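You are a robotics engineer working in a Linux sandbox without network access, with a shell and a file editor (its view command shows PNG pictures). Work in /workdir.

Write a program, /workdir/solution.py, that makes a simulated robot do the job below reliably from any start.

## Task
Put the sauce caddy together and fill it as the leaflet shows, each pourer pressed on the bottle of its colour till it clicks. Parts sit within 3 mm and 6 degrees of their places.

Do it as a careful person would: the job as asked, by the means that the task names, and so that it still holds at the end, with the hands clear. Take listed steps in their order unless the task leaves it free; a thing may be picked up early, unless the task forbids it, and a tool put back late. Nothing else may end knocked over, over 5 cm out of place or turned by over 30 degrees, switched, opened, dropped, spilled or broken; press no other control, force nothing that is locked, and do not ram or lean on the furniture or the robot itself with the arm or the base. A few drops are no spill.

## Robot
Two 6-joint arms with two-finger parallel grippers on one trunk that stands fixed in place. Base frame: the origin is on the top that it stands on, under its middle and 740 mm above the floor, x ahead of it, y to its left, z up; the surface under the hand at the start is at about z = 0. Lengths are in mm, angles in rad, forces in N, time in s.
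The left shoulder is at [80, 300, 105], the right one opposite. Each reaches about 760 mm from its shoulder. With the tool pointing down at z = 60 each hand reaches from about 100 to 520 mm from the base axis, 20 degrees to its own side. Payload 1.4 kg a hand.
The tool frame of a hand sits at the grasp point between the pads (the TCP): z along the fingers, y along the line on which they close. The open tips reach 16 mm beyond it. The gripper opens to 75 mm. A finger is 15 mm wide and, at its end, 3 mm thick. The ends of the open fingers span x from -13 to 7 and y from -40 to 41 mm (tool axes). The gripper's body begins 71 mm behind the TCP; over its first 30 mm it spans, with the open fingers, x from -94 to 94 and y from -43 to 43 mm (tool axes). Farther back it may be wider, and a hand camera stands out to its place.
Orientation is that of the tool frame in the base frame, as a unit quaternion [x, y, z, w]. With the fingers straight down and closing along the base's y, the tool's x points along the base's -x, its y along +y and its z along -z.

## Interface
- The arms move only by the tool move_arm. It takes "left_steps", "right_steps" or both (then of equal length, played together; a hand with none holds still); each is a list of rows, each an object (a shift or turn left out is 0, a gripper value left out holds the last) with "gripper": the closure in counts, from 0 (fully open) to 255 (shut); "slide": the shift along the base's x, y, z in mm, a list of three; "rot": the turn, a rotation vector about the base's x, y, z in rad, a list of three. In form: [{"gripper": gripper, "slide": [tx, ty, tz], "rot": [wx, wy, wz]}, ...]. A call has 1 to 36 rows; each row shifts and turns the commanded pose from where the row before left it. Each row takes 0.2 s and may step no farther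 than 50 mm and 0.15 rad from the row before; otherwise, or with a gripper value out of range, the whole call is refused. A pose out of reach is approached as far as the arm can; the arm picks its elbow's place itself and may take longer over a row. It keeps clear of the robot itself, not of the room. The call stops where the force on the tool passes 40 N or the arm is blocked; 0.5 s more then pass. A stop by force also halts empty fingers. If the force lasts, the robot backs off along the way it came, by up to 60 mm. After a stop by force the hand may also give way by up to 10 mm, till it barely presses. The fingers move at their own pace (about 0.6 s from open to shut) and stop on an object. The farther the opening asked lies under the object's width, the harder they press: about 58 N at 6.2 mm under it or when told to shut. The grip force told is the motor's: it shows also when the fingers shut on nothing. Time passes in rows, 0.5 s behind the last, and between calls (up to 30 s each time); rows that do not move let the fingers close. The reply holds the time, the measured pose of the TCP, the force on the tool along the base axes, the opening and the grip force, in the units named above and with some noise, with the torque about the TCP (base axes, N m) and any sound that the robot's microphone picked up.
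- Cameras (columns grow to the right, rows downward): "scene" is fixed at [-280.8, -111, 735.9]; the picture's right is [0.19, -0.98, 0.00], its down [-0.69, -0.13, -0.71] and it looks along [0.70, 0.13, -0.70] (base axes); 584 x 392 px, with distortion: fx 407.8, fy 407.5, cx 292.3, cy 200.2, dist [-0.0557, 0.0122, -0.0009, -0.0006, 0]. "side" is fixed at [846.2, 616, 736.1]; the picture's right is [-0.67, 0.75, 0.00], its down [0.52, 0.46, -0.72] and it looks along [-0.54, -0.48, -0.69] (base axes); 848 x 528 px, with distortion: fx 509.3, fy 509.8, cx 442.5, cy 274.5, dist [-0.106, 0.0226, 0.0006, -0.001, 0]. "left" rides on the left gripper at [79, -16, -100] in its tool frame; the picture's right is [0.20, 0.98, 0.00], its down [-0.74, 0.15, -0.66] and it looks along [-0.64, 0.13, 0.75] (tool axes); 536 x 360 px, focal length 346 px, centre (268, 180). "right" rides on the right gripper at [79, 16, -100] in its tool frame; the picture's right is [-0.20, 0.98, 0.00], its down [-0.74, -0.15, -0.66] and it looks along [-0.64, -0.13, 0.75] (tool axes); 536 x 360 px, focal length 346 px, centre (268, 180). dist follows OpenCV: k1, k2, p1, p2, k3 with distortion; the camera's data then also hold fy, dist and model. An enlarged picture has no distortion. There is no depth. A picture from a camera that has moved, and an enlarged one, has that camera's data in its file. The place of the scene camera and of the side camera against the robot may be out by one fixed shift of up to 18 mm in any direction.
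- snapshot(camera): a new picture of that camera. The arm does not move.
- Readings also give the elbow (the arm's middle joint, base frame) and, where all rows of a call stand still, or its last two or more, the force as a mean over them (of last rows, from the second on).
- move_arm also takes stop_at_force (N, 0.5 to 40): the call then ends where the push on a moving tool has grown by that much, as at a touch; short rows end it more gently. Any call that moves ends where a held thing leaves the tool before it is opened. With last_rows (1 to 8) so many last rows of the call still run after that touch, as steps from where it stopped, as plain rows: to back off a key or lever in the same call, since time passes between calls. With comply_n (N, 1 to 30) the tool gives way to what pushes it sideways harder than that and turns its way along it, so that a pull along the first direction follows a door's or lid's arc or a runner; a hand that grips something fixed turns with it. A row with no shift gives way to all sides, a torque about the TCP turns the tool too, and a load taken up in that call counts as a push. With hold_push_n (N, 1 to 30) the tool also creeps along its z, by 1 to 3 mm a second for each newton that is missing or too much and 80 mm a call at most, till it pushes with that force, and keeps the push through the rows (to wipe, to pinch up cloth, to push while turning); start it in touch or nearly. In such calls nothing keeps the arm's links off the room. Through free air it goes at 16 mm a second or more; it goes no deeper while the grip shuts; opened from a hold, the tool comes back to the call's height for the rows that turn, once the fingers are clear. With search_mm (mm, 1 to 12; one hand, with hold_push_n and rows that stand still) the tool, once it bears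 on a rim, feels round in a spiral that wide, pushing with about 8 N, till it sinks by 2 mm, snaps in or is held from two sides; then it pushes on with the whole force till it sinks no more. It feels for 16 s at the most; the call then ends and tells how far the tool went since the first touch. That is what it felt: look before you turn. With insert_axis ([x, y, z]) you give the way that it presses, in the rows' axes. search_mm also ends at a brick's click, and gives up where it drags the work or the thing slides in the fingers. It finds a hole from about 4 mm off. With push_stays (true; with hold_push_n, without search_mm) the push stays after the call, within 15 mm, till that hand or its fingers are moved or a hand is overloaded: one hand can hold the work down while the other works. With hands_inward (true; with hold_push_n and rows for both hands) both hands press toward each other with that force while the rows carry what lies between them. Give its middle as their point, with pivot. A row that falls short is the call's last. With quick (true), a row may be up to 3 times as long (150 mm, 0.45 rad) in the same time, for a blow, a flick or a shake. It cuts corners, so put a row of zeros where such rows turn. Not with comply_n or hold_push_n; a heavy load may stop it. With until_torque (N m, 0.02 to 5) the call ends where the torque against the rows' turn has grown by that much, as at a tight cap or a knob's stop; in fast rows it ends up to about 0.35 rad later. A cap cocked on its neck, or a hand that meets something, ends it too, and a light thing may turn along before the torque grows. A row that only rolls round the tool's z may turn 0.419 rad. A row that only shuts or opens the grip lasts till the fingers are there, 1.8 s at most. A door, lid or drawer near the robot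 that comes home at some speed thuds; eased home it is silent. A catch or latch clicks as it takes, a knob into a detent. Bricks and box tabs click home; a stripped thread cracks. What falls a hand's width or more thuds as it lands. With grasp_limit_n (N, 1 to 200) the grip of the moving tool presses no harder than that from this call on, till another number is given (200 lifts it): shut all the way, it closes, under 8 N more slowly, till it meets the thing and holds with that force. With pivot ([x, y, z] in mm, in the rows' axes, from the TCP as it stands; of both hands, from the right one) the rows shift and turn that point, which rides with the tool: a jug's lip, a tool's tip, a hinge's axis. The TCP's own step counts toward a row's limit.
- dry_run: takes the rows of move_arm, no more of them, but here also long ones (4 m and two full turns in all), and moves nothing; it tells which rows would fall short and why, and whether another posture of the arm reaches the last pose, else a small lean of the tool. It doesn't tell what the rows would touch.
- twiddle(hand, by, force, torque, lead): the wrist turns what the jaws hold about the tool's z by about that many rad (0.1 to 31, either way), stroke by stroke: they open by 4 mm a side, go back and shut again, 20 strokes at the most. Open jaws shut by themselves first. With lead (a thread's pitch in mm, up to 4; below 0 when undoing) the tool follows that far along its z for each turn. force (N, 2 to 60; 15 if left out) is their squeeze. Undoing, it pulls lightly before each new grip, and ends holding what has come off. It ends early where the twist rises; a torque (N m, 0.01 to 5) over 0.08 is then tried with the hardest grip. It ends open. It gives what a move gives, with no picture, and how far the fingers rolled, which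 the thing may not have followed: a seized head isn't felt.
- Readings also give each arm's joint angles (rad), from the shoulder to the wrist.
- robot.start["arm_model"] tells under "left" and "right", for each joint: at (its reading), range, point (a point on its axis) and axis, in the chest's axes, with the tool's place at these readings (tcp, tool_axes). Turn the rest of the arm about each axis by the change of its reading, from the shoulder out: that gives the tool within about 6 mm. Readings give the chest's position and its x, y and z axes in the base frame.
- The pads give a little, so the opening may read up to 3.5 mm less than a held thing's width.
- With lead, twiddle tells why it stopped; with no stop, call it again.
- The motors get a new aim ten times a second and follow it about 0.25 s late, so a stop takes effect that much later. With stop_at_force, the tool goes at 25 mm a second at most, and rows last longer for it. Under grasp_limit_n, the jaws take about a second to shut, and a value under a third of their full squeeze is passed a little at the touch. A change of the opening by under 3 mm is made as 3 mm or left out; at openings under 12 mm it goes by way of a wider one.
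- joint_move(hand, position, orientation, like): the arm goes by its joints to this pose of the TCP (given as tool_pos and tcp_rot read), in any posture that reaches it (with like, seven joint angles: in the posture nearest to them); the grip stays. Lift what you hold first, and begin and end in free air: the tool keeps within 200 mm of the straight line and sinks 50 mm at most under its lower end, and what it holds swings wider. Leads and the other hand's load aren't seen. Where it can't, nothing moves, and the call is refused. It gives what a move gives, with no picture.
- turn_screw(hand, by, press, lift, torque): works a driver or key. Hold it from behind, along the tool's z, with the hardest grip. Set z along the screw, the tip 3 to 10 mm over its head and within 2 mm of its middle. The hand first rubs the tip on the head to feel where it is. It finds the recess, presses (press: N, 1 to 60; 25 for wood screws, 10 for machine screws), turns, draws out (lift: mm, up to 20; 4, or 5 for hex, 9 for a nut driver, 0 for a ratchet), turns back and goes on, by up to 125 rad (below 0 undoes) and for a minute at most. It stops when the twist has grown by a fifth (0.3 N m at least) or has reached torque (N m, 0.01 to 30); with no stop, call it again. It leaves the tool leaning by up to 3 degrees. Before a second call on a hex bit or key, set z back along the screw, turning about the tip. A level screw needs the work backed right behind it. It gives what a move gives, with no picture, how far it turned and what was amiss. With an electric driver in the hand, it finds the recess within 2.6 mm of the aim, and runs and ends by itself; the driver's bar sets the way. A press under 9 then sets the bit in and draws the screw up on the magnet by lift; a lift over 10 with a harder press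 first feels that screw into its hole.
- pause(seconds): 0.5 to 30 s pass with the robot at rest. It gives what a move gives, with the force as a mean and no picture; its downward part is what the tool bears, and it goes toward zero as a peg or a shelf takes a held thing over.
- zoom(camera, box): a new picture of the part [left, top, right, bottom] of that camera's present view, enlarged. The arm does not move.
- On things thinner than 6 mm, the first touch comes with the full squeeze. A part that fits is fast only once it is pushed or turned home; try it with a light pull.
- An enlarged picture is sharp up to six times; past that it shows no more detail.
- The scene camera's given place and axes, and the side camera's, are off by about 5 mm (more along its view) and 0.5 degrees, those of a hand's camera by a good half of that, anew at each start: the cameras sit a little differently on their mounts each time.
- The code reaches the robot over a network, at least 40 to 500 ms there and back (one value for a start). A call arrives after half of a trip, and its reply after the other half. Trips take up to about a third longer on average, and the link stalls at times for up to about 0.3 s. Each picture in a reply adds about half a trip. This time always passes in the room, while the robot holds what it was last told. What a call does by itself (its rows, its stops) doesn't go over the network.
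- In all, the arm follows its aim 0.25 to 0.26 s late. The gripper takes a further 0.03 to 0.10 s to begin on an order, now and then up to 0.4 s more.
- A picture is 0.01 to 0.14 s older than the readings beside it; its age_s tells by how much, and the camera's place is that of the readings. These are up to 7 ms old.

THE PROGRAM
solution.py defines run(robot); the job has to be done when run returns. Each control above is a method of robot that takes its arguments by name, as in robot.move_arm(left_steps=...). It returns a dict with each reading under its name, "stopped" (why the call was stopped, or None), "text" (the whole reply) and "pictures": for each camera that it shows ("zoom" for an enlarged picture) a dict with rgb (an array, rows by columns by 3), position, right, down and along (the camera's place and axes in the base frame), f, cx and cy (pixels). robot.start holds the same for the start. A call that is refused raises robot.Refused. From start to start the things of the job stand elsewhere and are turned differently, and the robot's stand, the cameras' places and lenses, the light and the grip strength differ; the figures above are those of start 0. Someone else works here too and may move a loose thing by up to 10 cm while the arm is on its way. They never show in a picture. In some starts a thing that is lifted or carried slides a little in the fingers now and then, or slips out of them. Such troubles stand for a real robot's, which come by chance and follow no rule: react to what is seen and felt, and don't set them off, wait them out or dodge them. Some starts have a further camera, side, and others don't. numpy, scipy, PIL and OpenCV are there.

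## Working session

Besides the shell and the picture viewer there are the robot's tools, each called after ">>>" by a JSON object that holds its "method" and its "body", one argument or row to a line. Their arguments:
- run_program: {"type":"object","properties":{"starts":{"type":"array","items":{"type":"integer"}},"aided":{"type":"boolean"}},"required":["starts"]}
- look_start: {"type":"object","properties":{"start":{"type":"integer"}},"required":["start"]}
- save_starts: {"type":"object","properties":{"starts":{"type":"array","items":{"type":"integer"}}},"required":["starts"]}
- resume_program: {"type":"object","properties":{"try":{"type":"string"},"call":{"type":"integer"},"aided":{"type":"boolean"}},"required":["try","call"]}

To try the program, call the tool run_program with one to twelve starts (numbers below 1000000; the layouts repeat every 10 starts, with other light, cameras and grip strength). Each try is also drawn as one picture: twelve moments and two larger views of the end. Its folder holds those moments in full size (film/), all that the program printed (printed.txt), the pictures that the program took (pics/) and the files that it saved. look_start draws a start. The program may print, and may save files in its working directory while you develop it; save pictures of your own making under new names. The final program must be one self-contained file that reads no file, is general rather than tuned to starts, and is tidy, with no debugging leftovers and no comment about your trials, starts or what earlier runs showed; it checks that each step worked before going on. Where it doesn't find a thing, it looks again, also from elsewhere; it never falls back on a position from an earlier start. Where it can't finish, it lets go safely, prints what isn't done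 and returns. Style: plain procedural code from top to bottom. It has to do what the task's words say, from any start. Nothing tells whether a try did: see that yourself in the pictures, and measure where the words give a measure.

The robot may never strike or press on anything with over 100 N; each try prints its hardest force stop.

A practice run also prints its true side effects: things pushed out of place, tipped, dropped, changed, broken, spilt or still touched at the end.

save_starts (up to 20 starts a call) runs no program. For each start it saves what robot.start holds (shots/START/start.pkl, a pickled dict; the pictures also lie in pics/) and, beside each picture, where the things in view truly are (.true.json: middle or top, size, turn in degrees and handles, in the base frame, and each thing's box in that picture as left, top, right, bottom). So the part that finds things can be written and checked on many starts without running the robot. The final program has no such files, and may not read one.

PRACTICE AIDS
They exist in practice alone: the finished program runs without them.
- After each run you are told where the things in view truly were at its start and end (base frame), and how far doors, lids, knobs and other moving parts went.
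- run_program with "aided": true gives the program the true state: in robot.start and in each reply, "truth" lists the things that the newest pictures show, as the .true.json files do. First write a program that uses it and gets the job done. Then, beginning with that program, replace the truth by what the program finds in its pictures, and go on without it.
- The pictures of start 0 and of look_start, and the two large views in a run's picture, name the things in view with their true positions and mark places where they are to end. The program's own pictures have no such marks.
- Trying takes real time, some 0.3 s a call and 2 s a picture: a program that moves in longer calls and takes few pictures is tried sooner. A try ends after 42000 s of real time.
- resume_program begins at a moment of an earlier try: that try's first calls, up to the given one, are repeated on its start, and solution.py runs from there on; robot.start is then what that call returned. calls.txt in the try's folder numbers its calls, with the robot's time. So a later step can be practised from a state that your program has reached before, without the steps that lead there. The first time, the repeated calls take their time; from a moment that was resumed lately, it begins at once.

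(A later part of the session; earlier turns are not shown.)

```bash
cd /workdir && cat src/d_belief.py src/e_vision.py
```

```text
# ------------------------------------------------------------------ what is believed

rig = {}      # the robot, its last reply, its cameras' data and the pictures worth keeping
arms = {}     # for each hand: its posture as read, its commanded pose, its opening and what it holds
belief = {}   # the filter's state: a pose or six joint values under each key
rests_on = {}  # for each thing: the thing or hand that carries it, or None for the table

# How far each error of an arm may go, in degrees for each joint: a fixed offset, a sag for each N m,
# a backlash, and what is left, which changes as the arm moves.
JOINT_ERRORS = {"offset": 2.5, "sag": (0, 0.15, 0.35, 0.5, 1, 1), "backlash": 0.15, "slack": 0.08}
KEYS = ["stand", "scene", "side"] + list(MODELS) + [(h, e) for h in SIDE for e in ("mount", "eye", *JOINT_ERRORS)]
SPAN = {key: slice(6 * i, 6 * i + 6) for i, key in enumerate(KEYS)}
covariance = np.zeros((6 * len(KEYS), 6 * len(KEYS)))
first_belief, first_doubts = {}, np.zeros(len(covariance))  # what was believed before any fit
NOWHERE = shift(0, 0, -5000)
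chance = np.random.default_rng(0)


def believe(key, value, sigma):
    """Begin anew with one part of the state."""
    belief[key] = first_belief[key] = value
    first_doubts[SPAN[key]] = sigma
    covariance[SPAN[key], :] = covariance[:, SPAN[key]] = 0
    doubt(key, sigma)



def doubt(key, sigma, frame=np.eye(4)):
    """Add to the uncertainty of one part of the state, along and about the axes of a frame."""
    steps = to_step(frame @ from_step(np.diag(sigma)) @ inv(frame))
    covariance[SPAN[key], SPAN[key]] += steps.T @ steps


def doubt_the_rig():
    """How uncertain the arms and cameras are before any picture."""
    believe("stand", np.eye(4), sigmas(5, 1))
    for camera in ("scene", "side"):
        believe(camera, np.eye(4), sigmas((10, 10, 13), 0.5))
    for hand in SIDE:
        believe((hand, "mount"), np.eye(4), sigmas(0.7, 0.2))
        believe((hand, "eye"), np.eye(4), sigmas((2.2, 2.2, 5), 0.35))
        for error, size in JOINT_ERRORS.items():
            believe((hand, error), np.zeros(6), np.radians(size) * np.ones(6))


def remember():
    return dict(belief), covariance.copy()


def recall(state):
    belief.update(state[0])
    covariance[:] = state[1]


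def put(name, carrier, pose, sigma):
    rests_on[name] = carrier
    believe(name, pose, sigma)


def lose(name):
    """A thing that is not found counts as far below the table, out of everything's way."""
    put(name, None, upright(pose_of(name), NOWHERE[2, 3]), np.zeros(6))


def is_lost(name):
    return pose_of(name)[2, 3] < NOWHERE[2, 3] / 2


def nudged(value, step):
    return value + step if value.ndim == 1 else value @ from_step(step)


def base_of(hand):
    foot = shift(60, 300 * SIDE[hand], 0)
    return belief["stand"] @ foot @ belief[hand, "mount"] @ inv(foot)


def posture_of(hand, q, swing):
    """Joint readings, with the load on each joint and the side of its backlash that it lies on."""
    loads = joint_loads(hand, q)
    return dict(q=q, loads=loads, sides=np.r_[swing, np.tanh(loads[1:] / 0.05)])


def true_angles(hand, posture):
    return (posture["q"] + belief[hand, "offset"] + belief[hand, "slack"]
            + belief[hand, "sag"] * posture["loads"] + belief[hand, "backlash"] * posture["sides"])


def reading_for(hand, angles):
    """What the joints read when they truly stand at these angles."""
    return 2 * angles - true_angles(hand, posture_of(hand, angles, 0))


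def pose_of(name, postures=None):
    """Where a thing, a hand or (None) the table truly is."""
    if name is None:
        return np.eye(4)
    if name in SIDE:
        return base_of(name) @ tool_at(name, true_angles(name, (postures or arms)[name]))
    return pose_of(rests_on[name], postures) @ belief[name]


def keys_of(name):
    """The parts of the state that the pose of a thing, a hand or the table depends on."""
    if name in SIDE:
        return ["stand"] + [(name, error) for error in ("mount", *JOINT_ERRORS)]
    return [name] + keys_of(rests_on[name]) if name else []


def camera_pose(picture):
    camera = picture["camera"]
    seat = pose_of(camera, picture["arms"]) @ rig["eyes"][camera] if camera in SIDE else rig["eyes"][camera]
    return seat @ belief[(camera, "eye") if camera in SIDE else camera]


def seen_from(picture, name):
    return inv(camera_pose(picture)) @ pose_of(name, picture["arms"])


def sensitivity(picture, name):
    """How the pose of a thing against a camera changes with the state."""
    camera = picture["camera"]
    keys = keys_of(name) + (keys_of(camera) + [(camera, "eye")] if camera in SIDE else [camera])
    slope, back = np.zeros((6, len(covariance))), inv(seen_from(picture, name))
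    for key in dict.fromkeys(keys):
        value, poses = belief[key], []
        for step in 1e-5 * np.eye(6):
            belief[key] = nudged(value, step)
            poses.append(seen_from(picture, name))
        belief[key] = value
        slope[:, SPAN[key]] = to_step(back @ np.array(poses)).T / 1e-5
    return slope


def age_slack(hand, q):
    """Forget the leftover error of an arm, the more the farther it has moved since it was last seen."""
    keep, key = np.exp(-length(q - arms[hand]["seen at"]) / 0.4), (hand, "slack")
    arms[hand]["seen at"] = q
    belief[key] = keep * belief[key]
    covariance[SPAN[key], :] *= keep
    covariance[:, SPAN[key]] *= keep
    doubt(key, np.full(6, np.radians(JOINT_ERRORS["slack"]) * np.sqrt(1 - keep ** 2)))


def absorb(slope, miss, weight):
    """One Kalman update; the weight is the inverse covariance of the miss."""
    gain = covariance @ slope.T @ weight
    step = gain @ miss
    covariance[:] -= gain @ slope @ covariance
    covariance[:] = (covariance + covariance.T) / 2
    for key in belief:
        belief[key] = nudged(belief[key], step[SPAN[key]])


def carried_by(name):
    """The things that a thing or hand carries, also by way of others."""
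    return [other for other in rests_on if name in keys_of(rests_on[other]) or (name, "mount") in keys_of(other)]


def held_by(hand):
    return next((name for name in rests_on if rests_on[name] == hand), None)


def solids_of(names, postures=None):
    solids = []
    for name in names:
        pose = pose_of(name, postures)
        solids += [(pose @ frame, half, is_round) for frame, half, is_round in MODELS[name]["solids"]]
    return solids


def arm_balls(hand, angles, tool_balls):
    """The centres and radii of the balls that cover an arm at these true angles."""
    sets = LINK_BALLS + [tool_balls]
    centres = [apply(base_of(hand) @ pose, balls[:, :3]) for pose, balls in zip(link_poses(hand, angles), sets)]
    return np.concatenate(centres, -2), np.concatenate([balls[:, 3] for balls in sets])


# ------------------------------------------------------------------ seeing

FITS, FITS_WELL = 0.5, 0.75
FIT_FLOOR = np.diag(sigmas(0.25, 0.1) ** 2)
COMPASS = np.array([(np.cos(a), np.sin(a)) for a in np.arange(12) * np.pi / 6])
TABLE = grid(np.arange(-160, 840, 8), np.arange(-470, 620, 8), [0])


def given_pose(shot):
    T = shift(*shot["position"])
    T[:3, :3] = Rotation.from_matrix(np.array([shot["right"], shot["down"], shot["along"]]).T).as_matrix()
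    return T


def tones(rgb):
    """Hue (two values) and brightness, as logarithms."""
    level = np.log(rgb.astype("f4") + 4)
    return np.stack([level[..., 0] - level[..., 1], level[..., 2] - level[..., 1], level.max(-1)], -1)


def planned_picture(camera, shot):
    return dict(camera=camera, f=shot["f"], centre=np.array([shot["cx"], shot["cy"]]) - 0.5,
                size=np.array(shot["rgb"].shape[1::-1]), arms={hand: dict(arms[hand]) for hand in SIDE})


def zoom_box(camera, point, radius):
    """The box that shows a ball about a point in a fixed camera, or None if it is out of view."""
    shot = rig["shots"][camera]
    size = np.array(shot["rgb"].shape[1::-1])
    p = apply(inv(rig["eyes"][camera] @ belief[camera]), point[None])[0]
    flat = p[:2] / p[2]
    square, bend = flat @ flat, shot.get("dist", (0, 0))
    middle = (shot["cx"], shot["cy"]) + shot["f"] * flat * (1 + bend[0] * square + bend[1] * square ** 2)
    if p[2] < 100 or square > 1.5 or (middle < 0).any() or (middle > size).any():
        return None
    half = size / 2 * np.clip(2 * shot["f"] * radius / p[2] / size[1], 1 / 6, 1)
    middle = np.clip(middle, half, size - half)
    return np.r_[middle - half, middle + half].astype(int).tolist()


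def take_picture(camera, point=None, radius=None):
    """A picture of a hand's camera, or of a fixed camera enlarged about a point."""
    if camera in SIDE:
        shot = rig["robot"].snapshot(camera=camera)["pictures"][camera]
        note_angles(camera, angles_for(camera, given_pose(shot) @ inv(rig["eyes"][camera]))[0])
    else:
        frame = zoom_box(camera, point, radius)
        if frame is None:
            return None
        shot = rig["robot"].zoom(camera=camera, box=frame)["pictures"]["zoom"]
    sample = tones(shot["rgb"][::6, ::6]).reshape(-1, 3) - np.r_[rig["casts"][camera], 0]
    grey = np.percentile(sample[length(sample[:, :2]) < max(0.15, length(sample[:, :2]).min() + 0.01), 2], 55)
    return dict(planned_picture(camera, shot), rgb=cv2.GaussianBlur(shot["rgb"], (0, 0), 0.9),
                grey=np.r_[rig["casts"][camera], grey])


def project(picture, points):
    return points[..., :2] / np.maximum(points[..., 2:], 1) * picture["f"] + picture["centre"]


def in_frame(picture, pixels, border=3):
    return ((pixels > border) & (pixels < picture["size"] - 1 - border)).all(-1)


def in_sight(picture, points, ignore=()):
    """Which points lie in a picture with neither the robot nor a known thing before them."""
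    camera = camera_pose(picture)
    eye, shown = camera[:3, 3], in_frame(picture, project(picture, apply(inv(camera), points)))
    if not shown.any():
        return shown
    rays = points[shown] - eye
    depth = length(rays)[:, None]
    clear = np.ones(len(rays), bool)
    for hand, posture in picture["arms"].items():
        centres, radii = arm_balls(hand, true_angles(hand, posture), hand_balls(hand, posture["opening"]))
        radii = radii + (1.5 if hand == picture["camera"] else 5)
        gaps = length(centres - eye)
        ahead = rays @ (centres - eye).T / depth
        hit = (gaps ** 2 - ahead ** 2 < radii ** 2) & (ahead > 0) & (ahead < depth) & (gaps > radii + 15)
        clear &= ~hit.any(1)
    for solid in STAND + solids_of([name for name in rests_on if name not in ignore], picture["arms"]):
        offset, size = solid[0][:3, 3] - eye, length(solid[1])
        near = clear & (offset @ offset - (rays @ offset / depth[:, 0]) ** 2 < size ** 2)
        if near.any():
            clear[near] = ~shadowed(eye + rays[near], eye, solid)
    shown[shown] = clear
    return shown


def tint(picture, pixels, colour):
    """How well the pixels have a colour, from 0 to 1."""
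    column, row = np.moveaxis(np.clip(pixels + 0.5, 0, picture["size"] - 1).astype(int), -1, 0)
    tone = tones(picture["rgb"][row, column]) - picture["grey"]
    if colour in HUES:
        hue = np.array(HUES[colour])
        strength = tone[..., :2] @ hue / (hue @ hue)
        stray = length(tone[..., :2] - strength[..., None] * hue) / (0.05 + 0.09 * length(hue))
        return np.exp(-0.5 * (stray ** 2 + (np.log(np.maximum(strength, 0.01)) / 0.3) ** 2))
    level = (tone[..., 2] - 0.1) / 0.35 if colour == "white" else (-tone[..., 2] - 0.25) / 0.45
    return np.clip(level, 0, 1) * np.exp(-0.5 * (length(tone[..., :2]) / 0.15) ** 2)


def likeness(name, picture, poses, shown=slice(None)):
    """How much of a thing's colour there is within its outline and not round it."""
    model = MODELS[name]
    pixels = project(picture, apply(poses, model["paint"]))
    middle = pixels.mean(1, keepdims=True)
    reach = (pixels - middle) @ COMPASS.T
    rim = np.take_along_axis(pixels, reach.argmax(1)[..., None], 1)
    halo = rim + COMPASS * (2 + 0.3 * reach.max(1).min(1))[:, None, None]
    shares = []
    for spots in ((middle + 0.85 * (pixels - middle))[:, shown], halo):
        counted = in_frame(picture, spots)
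        shares.append((tint(picture, spots, model["colour"]) * counted).sum(1) / (counted.sum(1) + 1))
    return shares[0] * (1 - shares[1]) ** (2 if "profile" in model else 1)


def roughly_aligned(name, picture, pose, spread):
    """The pose, among those that are likely, at which a thing best covers its colour."""
    shown = in_sight(picture, apply(pose_of(name, picture["arms"]), MODELS[name]["paint"]), [name])
    root, best = np.linalg.cholesky(spread), np.zeros(6)
    for scale in (1.3, 0.5, 0.2):
        tries = best + scale * chance.normal(size=(400, 6))
        scores = likeness(name, picture, pose @ from_step(tries @ root.T), shown) - 0.004 * (tries ** 2).sum(1)
        best = tries[np.argsort(-scores)[:6]].mean(0)
    return pose @ from_step(root @ best)


def edges_across(image, pixels, normals, reach):
    """The edges that lie within reach pixels across an outline: their offsets and their weights."""
    steps = np.arange(-reach - 2, reach + 3)
    strip = 0
    for aside in (-1.5, 0, 1.5):
        spots = pixels[:, None] + normals[:, None] * steps[:, None] + aside * normals[:, None, ::-1] * (1, -1)
        strip = strip + cv2.remap(image, spots.astype("f4"), None, cv2.INTER_LINEAR, borderMode=cv2.BORDER_REPLICATE) / np.float32(3)
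    change = strip[:, 2:] - strip[:, :-2]
    grey = change.mean(-1)
    size = np.sqrt(grey ** 2 + 2 * length(change - grey[..., None]) ** 2)
    before, here, after = size[:, :-2], size[:, 1:-1], size[:, 2:]
    offsets = steps[2:-2] + np.clip(0.5 * (before - after) / np.minimum(before - 2 * here + after, -1e-6), -0.5, 0.5)
    contrast = here * ((here >= before) & (here > after)) / (strip[:, 2:-2].mean(-1) + 20)
    return offsets, contrast ** 2 / (contrast ** 2 + 0.06 ** 2)


def visible_outline(name, picture):
    """The part of a thing's outline that a picture should show, or None if that is too little."""
    pose = pose_of(name, picture["arms"])
    points, directions = outline(name, inv(seen_from(picture, name))[:3, 3])
    shown = in_sight(picture, apply(pose, points))
    return (points[shown], directions[shown]) if shown.sum() >= max(20, 0.15 * len(points)) else None


def fit_outline(name, picture, points, directions, spread):
    """Fit a thing's outline to the edges of a picture, from several first guesses.

    Gives its pose against the camera, the inverse covariance of that,
    and the share of the outline that lies on edges.
    """
    def geometry(T):
        inside = apply(T, points)
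        pixels = project(picture, inside)
        tangents = project(picture, apply(T, points + 0.1 * directions)) - pixels
        normals = tangents[:, ::-1] * (1, -1) / (length(tangents)[:, None] + 1e-9)
        pull = np.c_[normals, -(normals * inside[:, :2]).sum(1) / inside[:, 2]] * picture["f"] / inside[:, 2:] @ T[:3, :3]
        return pixels, normals, np.c_[pull, np.cross(points, pull)]

    def descend(pose, widest):
        for width in np.r_[np.geomspace(max(widest, 1.5 * finest), finest, 5), finest]:
            pixels, normals, slopes = geometry(pose)
            offsets, strengths = edges_across(picture["rgb"], pixels, normals, int(2.5 * width + 2))
            strengths *= in_frame(picture, pixels)[:, None]
            step, drift = np.zeros(6), to_step(inv(expected) @ pose)
            for _ in range(3):
                claims = strengths * np.exp(-0.5 * ((offsets - (slopes @ step)[:, None]) / width) ** 2)
                support = claims.sum(1) / (claims.sum(1) + 0.15)
                targets = (claims * offsets).sum(1) / (claims.sum(1) + 1e-9)
                weighted = slopes.T * support * min(0.5, 60 / len(points)) / width ** 2
                step = np.linalg.solve(weighted @ slopes + prior, weighted @ targets - prior @ drift)
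            pose = pose @ from_step(step)
        drift = to_step(inv(expected) @ pose)
        return support.mean() - 0.002 * drift @ prior @ drift, drift, weighted @ slopes, support.mean()

    def smear(uncertainty):
        slopes = geometry(expected)[2]
        return np.sqrt(((slopes @ uncertainty) * slopes).sum(1).mean())

    first = expected = seen_from(picture, name)
    pixel_mm = np.median(apply(expected, points)[:, 2]) / picture["f"]
    blur, prior, finest = smear(spread), np.linalg.inv(3 * spread), np.hypot(0.8, 0.3 / pixel_mm)
    rough = blur > max(4, 2.5 / pixel_mm)
    if rough:
        first = roughly_aligned(name, picture, expected, spread)
    best = descend(first, 1.5 * min(blur, max(3, 3 / pixel_mm)))
    for _ in range(24 if rough else 4):
        if best[3] < 0.82:
            jump = chance.multivariate_normal(np.zeros(6), spread)
            jump *= min(3, chance.uniform(1.5, np.clip(blur * pixel_mm, 6, 10)) / pixel_mm / smear(np.outer(jump, jump)))
            best = max(best, descend(expected @ from_step(best[1] + jump), 2 / pixel_mm), key=lambda fit: fit[0])
    _, drift, information, support = best
    unpulled = np.linalg.solve(information + 1e-2 * prior, prior @ drift)
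    return expected @ from_step(drift + unpulled), information, support


def fit_noise(name, picture, points):
    """The covariance that every fit has; a thing's distance shows only in its size."""
    middle = points.mean(0)
    depth = np.r_[0.15 * (middle - inv(seen_from(picture, name))[:3, 3]) / length(points - middle).mean(), 0, 0, 0]
    return FIT_FLOOR + np.outer(depth, depth)


def observe(name, picture):
    """Look for a thing where it is believed to be, and learn from it if it is there.

    Gives the share of its outline that fits, or None if the picture can't tell.
    """
    lines = picture and visible_outline(name, picture)
    if not lines:
        return None
    if picture["camera"] in SIDE:
        age_slack(picture["camera"], picture["arms"][picture["camera"]]["q"])
    slope = sensitivity(picture, name)
    spread = slope @ covariance @ slope.T + fit_noise(name, picture, lines[0])
    pose, information, support = fit_outline(name, picture, *lines, spread)
    miss = to_step(inv(seen_from(picture, name)) @ pose)
    weight = information @ np.linalg.inv(np.eye(6) + spread @ information)
    if miss @ weight @ miss > 30:
        return min(support, FITS - 0.15)
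    if support > FITS:
        absorb(slope, miss, weight)
    return support



def confirm(name, pictures):
    """How well the pictures that show most of a thing agree that it is where it is believed to be.

    Gives the share of its outline that fits; 0 if they don't agree, and then nothing is learnt; None if none can tell.
    """
    def detail(picture):
        lines = visible_outline(name, picture)
        return len(lines[0]) * min(picture["f"] / length(seen_from(picture, name)[:3, 3]), 2) if lines else 0

    before = remember()
    shares = [observe(name, picture) for picture in sorted(pictures, key=detail, reverse=True)[:8]]
    shares = [share for share in shares if share is not None]
    if not shares:
        return None
    if np.mean(shares + [FITS - 0.08]) > FITS:
        return np.mean(shares)
    recall(before)
    return 0.0


def adjust(names, pictures, spread):
    """Find the errors of the rig and the poses of these things anew, so that they agree with all the pictures at once.

    The spread is how far a thing may be from where a picture is now expected to show it, in mm and degrees.
    """
    for hand in SIDE:
        belief[hand, "slack"] = np.zeros(6)
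    sightings = []
    for picture in pictures:
        for name in names:
            lines = visible_outline(name, picture)
            if lines:
                slope = sensitivity(picture, name)
                leeway = np.diag(sigmas(*spread) ** 2) if spread else slope @ covariance @ slope.T + FIT_FLOOR
                pose, information, support = fit_outline(name, picture, *lines, leeway)
                if support > FITS + 0.1:
                    sightings.append((name, picture, pose, information))
    firm = np.flatnonzero(first_doubts > 0)
    slack = np.r_[tuple(SPAN[hand, "slack"] for hand in SIDE)]
    free = np.setdiff1d(firm, slack)
    for limit in (300, 60, 20, 10, 10):
        offset = np.zeros(len(covariance))
        for key, first in first_belief.items():
            offset[SPAN[key]] = belief[key] - first if first.ndim == 1 else to_step(inv(first) @ belief[key])
        total, pull = np.diag(1 / first_doubts[free] ** 2), -offset[free] / first_doubts[free] ** 2
        for name, picture, pose, information in sightings:
            slope, miss = sensitivity(picture, name), to_step(inv(seen_from(picture, name)) @ pose)
            noise = FIT_FLOOR + slope[:, slack] * first_doubts[slack] ** 2 @ slope[:, slack].T
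            weight = information @ np.linalg.inv(np.eye(6) + noise @ information)
            weighted = slope[:, free].T @ weight / (1 + miss @ weight @ miss / limit)
            total, pull = total + weighted @ slope[:, free], pull + weighted @ miss
        step = np.zeros(len(covariance))
        step[free] = np.linalg.solve(total, pull)
        for key in belief:
            belief[key] = nudged(belief[key], step[SPAN[key]])
    covariance[:] = np.diag(first_doubts ** 2)
    covariance[np.ix_(free, free)] = 2 * np.linalg.inv(total)


def close_ups(names):
    """Pictures of these things by each fixed camera that has a view of the first."""
    points = np.vstack([apply(pose_of(name), MODELS[name]["skin"]) for name in names])
    middle = (points.min(0) + points.max(0)) / 2
    cameras = [c for c in rig["fixed"] if visible_outline(names[0], planned_picture(c, rig["shots"][c]))]
    pictures = [take_picture(camera, middle, length(points - middle).max()) for camera in cameras]
    return [picture for picture in pictures if picture]


def candidates(name, pictures):
    """The places on the table where the pictures show most of a thing's colour and shape, best first."""
    model = MODELS[name]
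    parts = {part: inv(pose_of(name)) @ pose_of(part) for part in [name] + carried_by(name)}
    small, size = "profile" in model, length(model["skin"][:, :2]).max()
    spots = TABLE + model["paint"].mean(0) * (0, 0, 1)
    solids = STAND + solids_of([other for other in rests_on if other not in [name] + carried_by(name)])
    spots = spots[np.min([distance(spots, solid) for solid in solids], 0) > 18]
    cameras = [inv(camera_pose(picture)) for picture in pictures]
    hits = 0
    for picture, camera in zip(pictures, cameras):
        pixels = project(picture, apply(camera, spots))
        hits = hits + tint(picture, pixels, model["colour"]) * in_frame(picture, pixels)
    spots = chance.permutation(spots[hits > 0.3])[:20000 if small else 700]
    if not len(spots):
        return []
    sights = []
    for picture, camera in zip(pictures, cameras):
        eye = inv(camera)[:3, 3]
        behind = eye + (spots - eye) * (eye[2] - 2) / (eye[2] - spots[0, 2]) if small else spots
        sights.append(in_sight(picture, behind, [name] + carried_by(name)))
    sights = np.array(sights)

    def score(places, index):
        total, poses = np.zeros(len(places)), shift(places[:, 0], places[:, 1], 0) @ rot(Z, places[:, 2])
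        for picture, camera, shown in zip(pictures, cameras, sights[:, index]):
            if shown.any():
                total[shown] += sum(likeness(part, picture, camera @ poses[shown] @ pose) for part, pose in parts.items())
        return total / len(parts) - 0.08 * sights[:, index].sum(0)

    index, turn = grid(np.arange(len(spots)), [0] if small else np.arange(8) * np.pi / 4).T
    index = index.astype(int)
    places = np.c_[spots[index, :2], turn]
    scores, found = score(places, index), []
    while len(found) < 8 and scores.max() > 0.03:
        k = scores.argmax()
        best = places[k]
        for scale in (0.1,) if small else (0.3, 0.12, 0.05):
            tries = best + scale * chance.normal(size=(100, 3)) * (size, size, 0 if small else 1.2)
            marks = score(tries, np.full(len(tries), index[k]))
            best = tries[marks.argmax()]
        found.append((marks.max(), shift(best[0], best[1], 0) @ rot(Z, best[2])))
        scores[(length(places[:, :2] - places[k, :2]) < max(size, 35)) & (abs(places[:, 2] - places[k, 2]) < 0.1)] = 0
    return [pose for _, pose in sorted(found, key=lambda entry: -entry[0])]


def on_table(mm, degrees=0.0):
    return sigmas((mm, mm, 0.1), (0.05, 0.05, degrees))



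def rack():
    for board, place in IN_HOLDER.items():
        put(board, "holder", place, sigmas((2, 0.5, 0.2), (1, 0.1, 0.4)))


def search(name, pictures):
    """Find a lost thing anywhere on the table; it counts as found once its outline fits."""
    last = pose_of(name)
    for pose in candidates(name, pictures):
        if (name == "caddy" or not carried_by(name)) and np.cos(heading(pose) - heading(last)) < 0:
            pose = pose @ rot(Z, np.pi)
        put(name, None, pose, on_table(6, 0 if "profile" in MODELS[name] else 5))
        views = [picture for picture in pictures if visible_outline(name, picture)]
        if confirm(name, views if len(views) > 4 else views + close_ups([name] + carried_by(name))):
            return True
    put(name, None, last, np.zeros(6))
    return False


def place_leaflet(guess, pictures):
    """Fit the leaflet's outline from a guess, and learn nothing else from it."""
    before = remember()
    put("leaflet", None, guess, on_table(15, 2))
    confirm("leaflet", pictures)
    pose = pose_of("leaflet")
    recall(before)
    put("leaflet", None, pose, on_table(0))


def find_leaflet(pictures):
    """Find the leaflet, which faces the work, by its coloured drawings on white paper."""
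    drawings, paper, round_it = MODELS["leaflet"]["marks"]
    looks = []
    for picture in pictures:
        pixels = grid(*map(np.arange, picture["size"]))
        tone = tones(picture["rgb"]) - picture["grey"]
        warm = np.clip((tone[..., 0] - tone[..., 1] - 0.1) / 0.2, 0, 1).T
        looks.append((picture, warm, tint(picture, pixels, "white").reshape(warm.shape)))

    def score(places):
        total = 0
        for picture, warm, white in looks:
            poses = inv(camera_pose(picture)) @ shift(places[:, 0], places[:, 1], 0) @ rot(Z, places[:, 2])
            for points, image in ((drawings, warm), (paper, 0.7 * white - warm), (round_it, -0.3 * white - 0.5 * warm)):
                pixels = project(picture, apply(poses, points))
                column, row = np.moveaxis(np.clip(pixels + 0.5, 0, picture["size"] - 1).astype(int), -1, 0)
                total = total + (image[column, row] * in_frame(picture, pixels)).mean(1)
        return total / len(looks)

    places = grid(np.arange(200, 900, 20), np.arange(-520, 600, 20), np.arange(-0.9, 0.91, 0.12))
    places[:, 2] += np.arctan2(places[:, 1], places[:, 0] - 330) - np.pi / 2
    places = places[length(places[:, :2] - (300, 0)) > 250]
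    for scale in (1.0, 0.5, 0.2):
        scores = np.concatenate([score(part) for part in np.array_split(places, 10)])
        leaders = places[np.argsort(-scores)[:30]]
        places = np.repeat(leaders, 40, 0) + scale * chance.normal(size=(1200, 3)) * (10, 10, 0.05)
    if scores.max() < 0.25:
        return False
    place_leaflet(shift(*leaders[0, :2], 0) @ rot(Z, leaders[0, 2]), pictures)
    return True


def label_side(pictures):
    """Above 0 if the pictures show the caddy's red label on its -y side, below 0 if on the other."""
    vote = 0.0
    for picture in pictures:
        for s in (-1, 1):
            spots = apply(pose_of("caddy"), grid(np.linspace(-50, 50, 21), [65 * s], (16, 19, 27, 30)))
            pixels = project(picture, apply(inv(camera_pose(picture)), spots[in_sight(picture, spots)]))
            facing = inv(seen_from(picture, "caddy"))[:3, 3] - (0, 64 * s, 23)
            if len(pixels) > 20 and s * facing[1] > 0.15 * length(facing):
                vote -= s * np.mean(tint(picture, pixels, "red") - 0.5 * tint(picture, pixels, "bamboo"))
    return vote
```

```bash
cd /workdir && cat src/f_motion.py src/g_survey.py
```

```text
# ------------------------------------------------------------------ moving

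class Setback(Exception):
    """Something did not go as planned; the robot has to look again before it goes on."""


def need(condition, trouble):
    if not condition:
        raise Setback(trouble)


def note_angles(hand, q):
    arm = arms[hand]
    swung = q[0] - arm["q"][0]
    arm.update(posture_of(hand, q, np.sign(swung) if abs(swung) > 0.01 else arm["sides"][0]))


def note(reply):
    """Take in the readings of a reply."""
    rig["reply"] = reply
    rig["sounds"] += str(reply.get("heard", ""))
    for hand in SIDE:
        read = tool_at(hand, np.delete(reply[hand + "_joint angles"], 2))
        read[:3, 3] = reply[hand + "_tool_pos"]
        force = np.array(reply.get(hand + "_mean force", reply[hand + "_force"]))
        arms[hand].update(read=read, opening=reply[hand + "_width"], force=force)
        note_angles(hand, angles_for(hand, read)[0])


def send(hand, poses, **options):
    """Command the tool through poses, as it reads them. False if it was stopped on the way."""
    arm = arms[hand]
    for first in range(0, len(poses), 36):
        part = np.array([arm["aim"], *poses[first:first + 36]])
        rows = [{"slide": step[:3].tolist(), "rot": step[3:].tolist()} for step in between(part[:-1], part[1:])]
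        reply = rig["robot"].move_arm(**{hand + "_steps": rows}, **options)
        note(reply)
        if reply["stopped"] or any("out of reach" in key for key in reply):
            line = glide(part[0], part[-1], 200) if "row's line" in str(reply["stopped"]) else arm["read"][None]
            arm["aim"] = line[length(line[:, :3, 3] - arm["read"][:3, 3]).argmin()]
            return False
        arm["aim"] = part[-1]
    return True


def trim(hand, share):
    """Allow for a share of how far the tool rests from its command; the next move makes it good."""
    arm = arms[hand]
    arm["aim"] = stepped(arm["aim"], share * between(arm["aim"], arm["read"]))


def set_opening(hand, opening, **options):
    counts = int(np.clip(round(255 * (1 - opening / 75)), 0, 255))
    note(rig["robot"].move_arm(**{hand + "_steps": [{"gripper": counts}]}, **options))



def slide_to(hand, T, pace=10.0, rest=0, **options):
    """Move the tool straight to where it truly is at T, by pace mm a row, and rest for some rows."""
    arm = arms[hand]
    goal = tool_at(hand, reading_for(hand, angles_for(hand, inv(base_of(hand)) @ T)[0]))
    step = between(arm["aim"], goal)
    count = int(max(length(step[:3]), 250 * length(step[3:])) / pace) + 1
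    return send(hand, [*glide(arm["aim"], goal, count + 1)[1:]] + rest * [goal], **options)


def settle(hand, T, tolerance, points=None, tries=5):
    """Trim the command until the given points of the tool frame are within tolerance of where T puts them."""
    points = np.zeros((1, 3)) if points is None else points
    for attempt in range(tries + 1):
        off = length((apply(pose_of(hand), points) - apply(T, points)) * (1, 1, 0.6)).max()
        if off < tolerance or attempt == tries:
            return off
        trim(hand, min(0.6, 1.5 / off))
        slide_to(hand, T)


def obstacles(hand, ignore=(), other_angles=None):
    """Every solid that an arm has to keep clear of."""
    other = OTHER[hand]
    bulk = np.array([[-44, 0, -95, 66], [-22, 0, -35, 62], [80, 0, -108, 40]], float)
    centres, radii = arm_balls(other, true_angles(other, arms[other]) if other_angles is None else other_angles, bulk)
    solids = [cylinder(r, -r, r, shift(*centre)) for centre, r in zip(centres, radii)]
    names = [name for name in rests_on if name not in ignore and name not in carried_by(hand)]
    return solids + STAND + rig["unknown"] + solids_of(names)


def tool_cover(hand):
    """The balls that cover a hand and what it carries."""
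    back = inv(pose_of(hand))
    loads = [apply(back @ pose_of(name), MODELS[name]["skin"]) for name in carried_by(hand)]
    return np.vstack([hand_balls(hand, arms[hand]["opening"])] + [np.c_[load, np.ones(len(load))] for load in loads])


def room(hand, angles, tool_balls, solids, enough=45.0):
    """For each posture, the least gap between the arm and the table, the solids or itself."""
    centres, radii = arm_balls(hand, angles, tool_balls)
    upper, links = len(LINK_BALLS[0]), sum(map(len, LINK_BALLS))
    own = length(centres[:, :upper, None] - centres[:, None, links::3]) - radii[:upper, None] - radii[links::3]
    points, sizes = centres[:, upper - 2:].reshape(-1, 3), np.tile(radii[upper - 2:], len(angles))
    gaps = points[:, 2] - sizes
    gaps = np.minimum(gaps + 6 * ((gaps > 2) & (sizes < 3.5)), enough)  # fingertips may come close to the table
    low, high = points.min(0), points.max(0)
    for solid in solids:
        middle, extent = solid[0][:3, 3], abs(solid[0][:3, :3]) @ solid[1] + enough
        if (middle - extent < high + 46).all() and (middle + extent > low - 46).all():
            near = np.flatnonzero(points[:, 2] - sizes < middle[2] + extent[2])
            near = near[(abs(points[near, :2] - middle[:2]) < extent[:2] + sizes[near, None]).all(1)]
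            gaps[near] = np.minimum(gaps[near], distance(points[near], solid) - sizes[near])
    return np.minimum(gaps.reshape(len(angles), -1).min(1), own.min((1, 2)))


def freedom(hand, angles):
    """How many degrees the nearest joint is from its end."""
    read = angles - belief[hand, "offset"]
    return np.degrees(np.minimum(read - LOWEST, HIGHEST - read).min(-1))


def solve(hand, T):
    """The true angles for a tool pose, and the margin that is left in degrees or mm of reach."""
    angles, reach = angles_for(hand, inv(base_of(hand)) @ T)
    return angles, np.minimum(freedom(hand, angles), reach)


def landmarks(hand, angles):
    """Coordinates in which the distance between two postures is about the way that the hand goes."""
    return np.concatenate([tool_at(hand, angles)[..., :3, 3], angles * (150, 100, 100, 100, 100, 80)], -1)



def waypoints(hand, start, goal, width, grips):
    """Random postures round the way between two, mostly above it. A load is upright in them, or leans to gain height."""
    count, ends = 900, tool_at(hand, np.array([start, goal]))
    share = np.clip(chance.uniform(-0.3, 1.3, (count, 1)), 0, 1)
    angles = start + share * (goal - start)
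    angles[:, 5] += chance.normal(0, 0.25 * width, count) * (goal[5] - start[5])
    poses, scale = tool_at(hand, angles), chance.uniform(0.1, 1, (count, 1)) * width
    places = poses[:, :3, 3] + scale * (chance.normal(size=(count, 3)) * (70, 70, 50) + (0, 0, 80))
    outwards = np.cross(places - (60, 300 * SIDE[hand], 0), (0, 0, 1))
    turns = scale * chance.normal(size=(count, 3)) * (0.05, 0.05, 0.4)
    turns += outwards / length(outwards)[:, None] * np.clip((places[:, 2:] - 90) / 400, 0, 0.5) * chance.uniform(0, 1.3, (count, 1))
    for grip in grips:
        turns += np.cross((poses @ grip)[:, :3, 2], (0, 0, 1))
    poses = from_step(np.c_[np.zeros((count, 3)), turns]) @ poses
    poses[:, :3, 3] = places
    exits = [shift(0, 0, up) @ ends @ shift(0, 0, -back) for up, back in grid((0, 40, 90), (0, 50))[1:]]
    angles, reach = angles_for(hand, np.concatenate(exits + [poses]))
    return angles[np.minimum(freedom(hand, angles), reach) > 3]


def way_out(hand, angles, gaps_at, gap):
    """Corners of a short way from a posture to one with a gap round it; it never comes nearer to anything."""
    corners, strides = [angles], np.arange(1, 13)
    for _ in range(3):
        here, tool = gaps_at(corners[-1][None])[0], tool_at(hand, corners[-1])
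        if here > gap:
            break
        moves = np.vstack([(0, 0, 1, 0, 0, 0), np.r_[-tool[:3, 2], 0, 0, 0], chance.normal(size=(60, 6)) + (0, 0, 0.5, 0, 0, 0)])
        poses = from_step(moves * (0, 0, 0, 0.008, 0.008, 0.015)) @ tool
        poses[:, :3, 3] = tool[:3, 3] + 7 * moves[:, :3] / length(moves[:, :3])[:, None]
        ways = corners[-1] + strides[:, None] * (angles_for(hand, poses)[0] - corners[-1])[:, None]
        gaps = gaps_at(ways.reshape(-1, 6)).reshape(len(moves), -1)
        gaps[freedom(hand, ways) < min(2, freedom(hand, corners[-1]) - 0.1)] = -np.inf
        scores = np.minimum(gaps, gap + 4) - 0.1 * strides
        scores[np.minimum.accumulate(gaps, 1) < here - 0.3] = -np.inf
        if scores.max() > here:
            corners.append(ways.reshape(-1, 6)[scores.argmax()])
    return corners


def plan_path(hand, goal, gap):
    """Corners of a way to a posture that keeps a gap to everything and a load upright, or None."""
    start, cover, solids = true_angles(hand, arms[hand]), tool_cover(hand), obstacles(hand)
    grips = [belief[name] for name in rests_on if rests_on[name] == hand]
    most_lean = [max(0.4, lean(tool_at(hand, np.array([start, goal])) @ grip).max() + 0.1) for grip in grips]

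    def gaps_at(angles):
        gaps = room(hand, angles, cover, solids, gap + 5)
        for grip, most in zip(grips, most_lean):
            gaps[lean(tool_at(hand, angles) @ grip) > most] = -np.inf
        return gaps

    def snag(a, b):
        """The tightest posture between two if it is too tight, else None."""
        way = np.linspace(a, b, int(length(landmarks(hand, a) - landmarks(hand, b)) / 10) + 3)
        for part in (way[1::3], way):
            gaps = gaps_at(part)
            if gaps.min() < least:
                return part[gaps.argmin()]
        return None

    leaving, arriving = (way_out(hand, end, gaps_at, gap) for end in (start, goal))
    ends = np.array([leaving[-1], arriving[-1]])
    least = min(gap, gaps_at(ends).min() - 1)
    if least < 2:
        return None
    if snag(*ends) is None:
        return leaving + arriving[::-1]
    for width, count in ((1.0, 200), (1.6, 350), (2.2, 500)):
        nodes = waypoints(hand, *ends, width, grips)[:count]
        nodes = np.vstack([ends, nodes[gaps_at(nodes) > least]])
        marks = landmarks(hand, nodes)
        spans, cleared = cdist(marks, marks) + 1e-6, np.zeros((len(nodes), len(nodes)), bool)
        cost, risk = 80 + spans + (width - 1) * spans ** 2 / 200, np.zeros(spans.shape)
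        for _ in range(150):
            total, before = dijkstra(cost + risk * ~cleared, indices=1, return_predecessors=True)
            if np.isinf(total[0]):
                break
            route = [0]
            while route[-1] != 1:
                route.append(before[route[-1]])
            for a, b in zip(route, route[1:]):
                tight = None if cleared[a, b] else snag(nodes[a], nodes[b])
                if tight is not None:
                    cost[a, b] = cost[b, a] = np.inf
                    away = length(marks - landmarks(hand, tight))
                    risk += 100 * np.exp(-(away[:, None] + away - spans) / 25)  # for links that pass near it
                    break
                cleared[a, b] = cleared[b, a] = True
            else:
                return leaving + list(nodes[route[1:-1]]) + arriving[::-1]
    return None


def travel(hand, goal):
    """Take an arm to a posture by a free way. False if there is none or the arm was stopped."""
    arm = arms[hand]
    corners = plan_path(hand, goal, 18) or plan_path(hand, goal, 12) or plan_path(hand, goal, 7)
    if corners is None:
        return False
    trim(hand, 0.7)
    corners = [angles_for(hand, arm["aim"])[0]] + [reading_for(hand, corner) for corner in corners[1:]]
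    pace, poses = (28 if carried_by(hand) else 42), []
    for a, b in zip(corners, corners[1:]):
        steps = between(*np.stack([tool_at(hand, np.linspace(a, b, 21))[k:k + 20] for k in (0, 1)]))
        cruise = 20 * max(length(steps[:, :3]).max(), 340 * length(steps[:, 3:]).max()) / pace
        rows = np.arange(int(cruise) + 3)
        speeds = np.minimum(1, np.minimum((rows + 1) / 2, (len(rows) - rows) / 2.5 - 0.1))
        poses += list(tool_at(hand, a + (np.cumsum(speeds) / speeds.sum())[:, None] * (b - a)))
    arrived = send(hand, poses)
    trim(hand, 0.5)
    return arrived




def is_parked(hand):
    return length(true_angles(hand, arms[hand]) - PARKED[hand]) < 0.15


def park(hand):
    """Fold an arm out of the way, unless it holds something."""
    if not held_by(hand) and not is_parked(hand):
        need(travel(hand, PARKED[hand]), f"the {hand} arm found no way back")


def view_of(hand, points, near, far, gap, earlier=()):
    """Move an empty hand to where its camera best sees the points, unlike in earlier views, and take a picture."""
    if held_by(hand):
        return None
    park(OTHER[hand])
    count = 600
    targets = points[chance.integers(len(points), size=count)]
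    offset = targets - (60, 300 * SIDE[hand], 0)
    azimuth = np.arctan2(offset[:, 1], offset[:, 0]) + chance.uniform(-1.1, 1.1, count)
    cameras = pointing(azimuth, chance.uniform(-0.2, 0.6, count)) @ rot(X, chance.normal(0, 0.15, count)) @ rig["eyes"][hand]
    rays = np.c_[chance.uniform(-0.3, 0.3, count), chance.uniform(-0.35, 0, count), np.ones(count)]
    rays *= chance.uniform(near, far, (count, 1)) / length(rays)[:, None]
    cameras[:, :3, 3] = targets - (cameras[:, :3, :3] @ rays[..., None])[..., 0]
    angles, margin = solve(hand, cameras @ inv(rig["eyes"][hand]))
    angles = angles[margin > 6][:100]
    if len(angles):
        angles = angles[room(hand, angles, tool_cover(hand), obstacles(hand)) > gap][:30]
    scores = []
    for option in angles:
        picture = planned_picture(hand, rig["shots"][hand])
        picture["arms"][hand].update(posture_of(hand, reading_for(hand, option), 0))
        novelty = min([length(option - view["arms"][hand]["q"]) for view in earlier if view["camera"] == hand] + [1])
        scores.append(in_sight(picture, points).mean() * (0.3 + novelty) / (1 + 0.08 * length(option - arms[hand]["q"])))
    for k in np.argsort(scores)[::-1][:3]:
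        if scores[k] > 0 and travel(hand, angles[k]):
            return take_picture(hand)
    return None


# ------------------------------------------------------------------ finding everything

SMALL = BOTTLES + POURERS + POTS[::-1]
OVER_THE_TABLE = box((-300, -600, 0), (900, 700, 100))  # where things that are not yet found may stand
TILES = grid((40, 330, 620), (-170, 240), [30])


def begin(robot):
    for record in (rig, arms, belief, rests_on):
        record.clear()
    shots = robot.start["pictures"]
    rig.update(robot=robot, shots=shots, fixed=[camera for camera in ("scene", "side") if camera in shots],
               eyes={camera: given_pose(shot) for camera, shot in shots.items()},
               casts={camera: np.median(tones(shot["rgb"])[..., :2], (0, 1)) for camera, shot in shots.items()},
               unknown=[OVER_THE_TABLE], sounds="", clicked=set(), doubtful=set())
    for hand in SIDE:
        q = np.delete(robot.start[hand + "_joint angles"], 2)
        arms[hand] = dict(posture_of(hand, q, 0), **{"seen at": q})
    note(robot.start)
    for hand in SIDE:
        arms[hand]["aim"] = arms[hand]["read"]
        rig["eyes"][hand] = inv(arms[hand]["read"]) @ rig["eyes"][hand]
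    doubt_the_rig()
    for name in MODELS:
        put(name, None, NOWHERE, np.zeros(6))
    rack()


def draw_back(hand):
    """Leave the first pose up and towards the shoulder, where nothing can stand, and park."""
    tool = pose_of(hand)
    inwards = (60, 300 * SIDE[hand]) - tool[:2, 3]
    slide_to(hand, shift(*inwards * (1 - 210 / length(inwards)), 150 - tool[2, 3]) @ tool, 35)
    park(hand)


def overviews():
    pictures = [take_picture(camera, np.array([350.0, 0, 0]), 3000) for camera in rig["fixed"]]
    return [picture for picture in pictures if picture]


def tiles():
    pictures = [take_picture(camera, middle, 190) for camera in rig["fixed"] for middle in TILES]
    return [picture for picture in pictures if picture]


def further_view(hand, pictures):
    """A hand's picture of the part of the table that the pictures show least of."""
    spots = TABLE[::23] + (0, 0, 20)
    reach = length(spots[:, :2] - (60, 300 * SIDE[hand]))
    spots = spots[(reach < 620) & (abs(spots[:, 1] - 50) < 370) & (spots[:, 0] > -100)]
    spots = spots[np.min([distance(spots, solid) for solid in STAND + solids_of(rests_on)], 0) > 20]
    looks = sum(in_sight(picture, spots) * (1.0 if picture["camera"] in SIDE else 0.4) for picture in pictures)
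    return view_of(hand, spots[looks <= np.percentile(looks, 25)], 280, 480, 25, pictures)



def find_all(names, pictures, views):
    """Search for those of the things that are lost; while one is missing, look from somewhere else. Gives those not found."""
    for attempt in range(views + 1):
        missing = [name for name in names if is_lost(name) and rests_on[name] is None and not search(name, pictures)]
        if not missing or attempt == views:
            return missing
        for hand in SIDE:
            pictures += filter(None, [further_view(hand, pictures)])


def calibrate():
    """Learn the errors of the arms and cameras from many views of the caddy; gives the pictures."""
    found = {name: pose_of(name) for name in ("caddy", "holder")}
    fixed, views = close_ups(["caddy"]) + close_ups(["holder"] + BOARDS), []
    for hand in SIDE:
        for count in range(9):
            rim = apply(pose_of("caddy"), MODELS["caddy"]["edges"][0][::4])
            picture = view_of(hand, rim, *((330, 480) if count < 2 else (220, 430)), 35 if count < 2 else 20, views)
            if picture:
                views.append(picture)
                observe("caddy", picture)
    park("right")
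    # One by one the views were good enough to steer by; now weigh them all together.
    doubt_the_rig()
    for name, pose in found.items():
        put(name, None, pose, on_table(20, 5))
    rack()
    for name in found:
        confirm(name, fixed)
    adjust(["caddy"], fixed + views, None)
    for spread in ((2.5, 1), (1, 0.4)):
        if label_side(fixed + views) < 0:
            put("caddy", None, pose_of("caddy") @ rot(Z, np.pi), on_table(20, 5))
        adjust([*found, *BOARDS], fixed + views, spread)
    return fixed + views


def survey():
    """Find every thing and calibrate the arms and cameras on them."""
    for hand in SIDE:
        draw_back(hand)
    pictures = overviews()
    need(find_leaflet(pictures) or find_leaflet(tiles() + [take_picture(hand) for hand in SIDE]), "the leaflet was not found")
    missing = find_all(["caddy", "holder"], pictures, 3)
    need(not missing, "not found: " + ", ".join(missing))
    pictures = calibrate() + tiles()
    place_leaflet(pose_of("leaflet"), pictures)
    for hand in ("right", "right", "left", "left"):
        pictures += filter(None, [further_view(hand, pictures)])
    missing = find_all(SMALL, pictures, 4)
    need(not missing, "not found: " + ", ".join(missing))
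    rig["unknown"] = []
```

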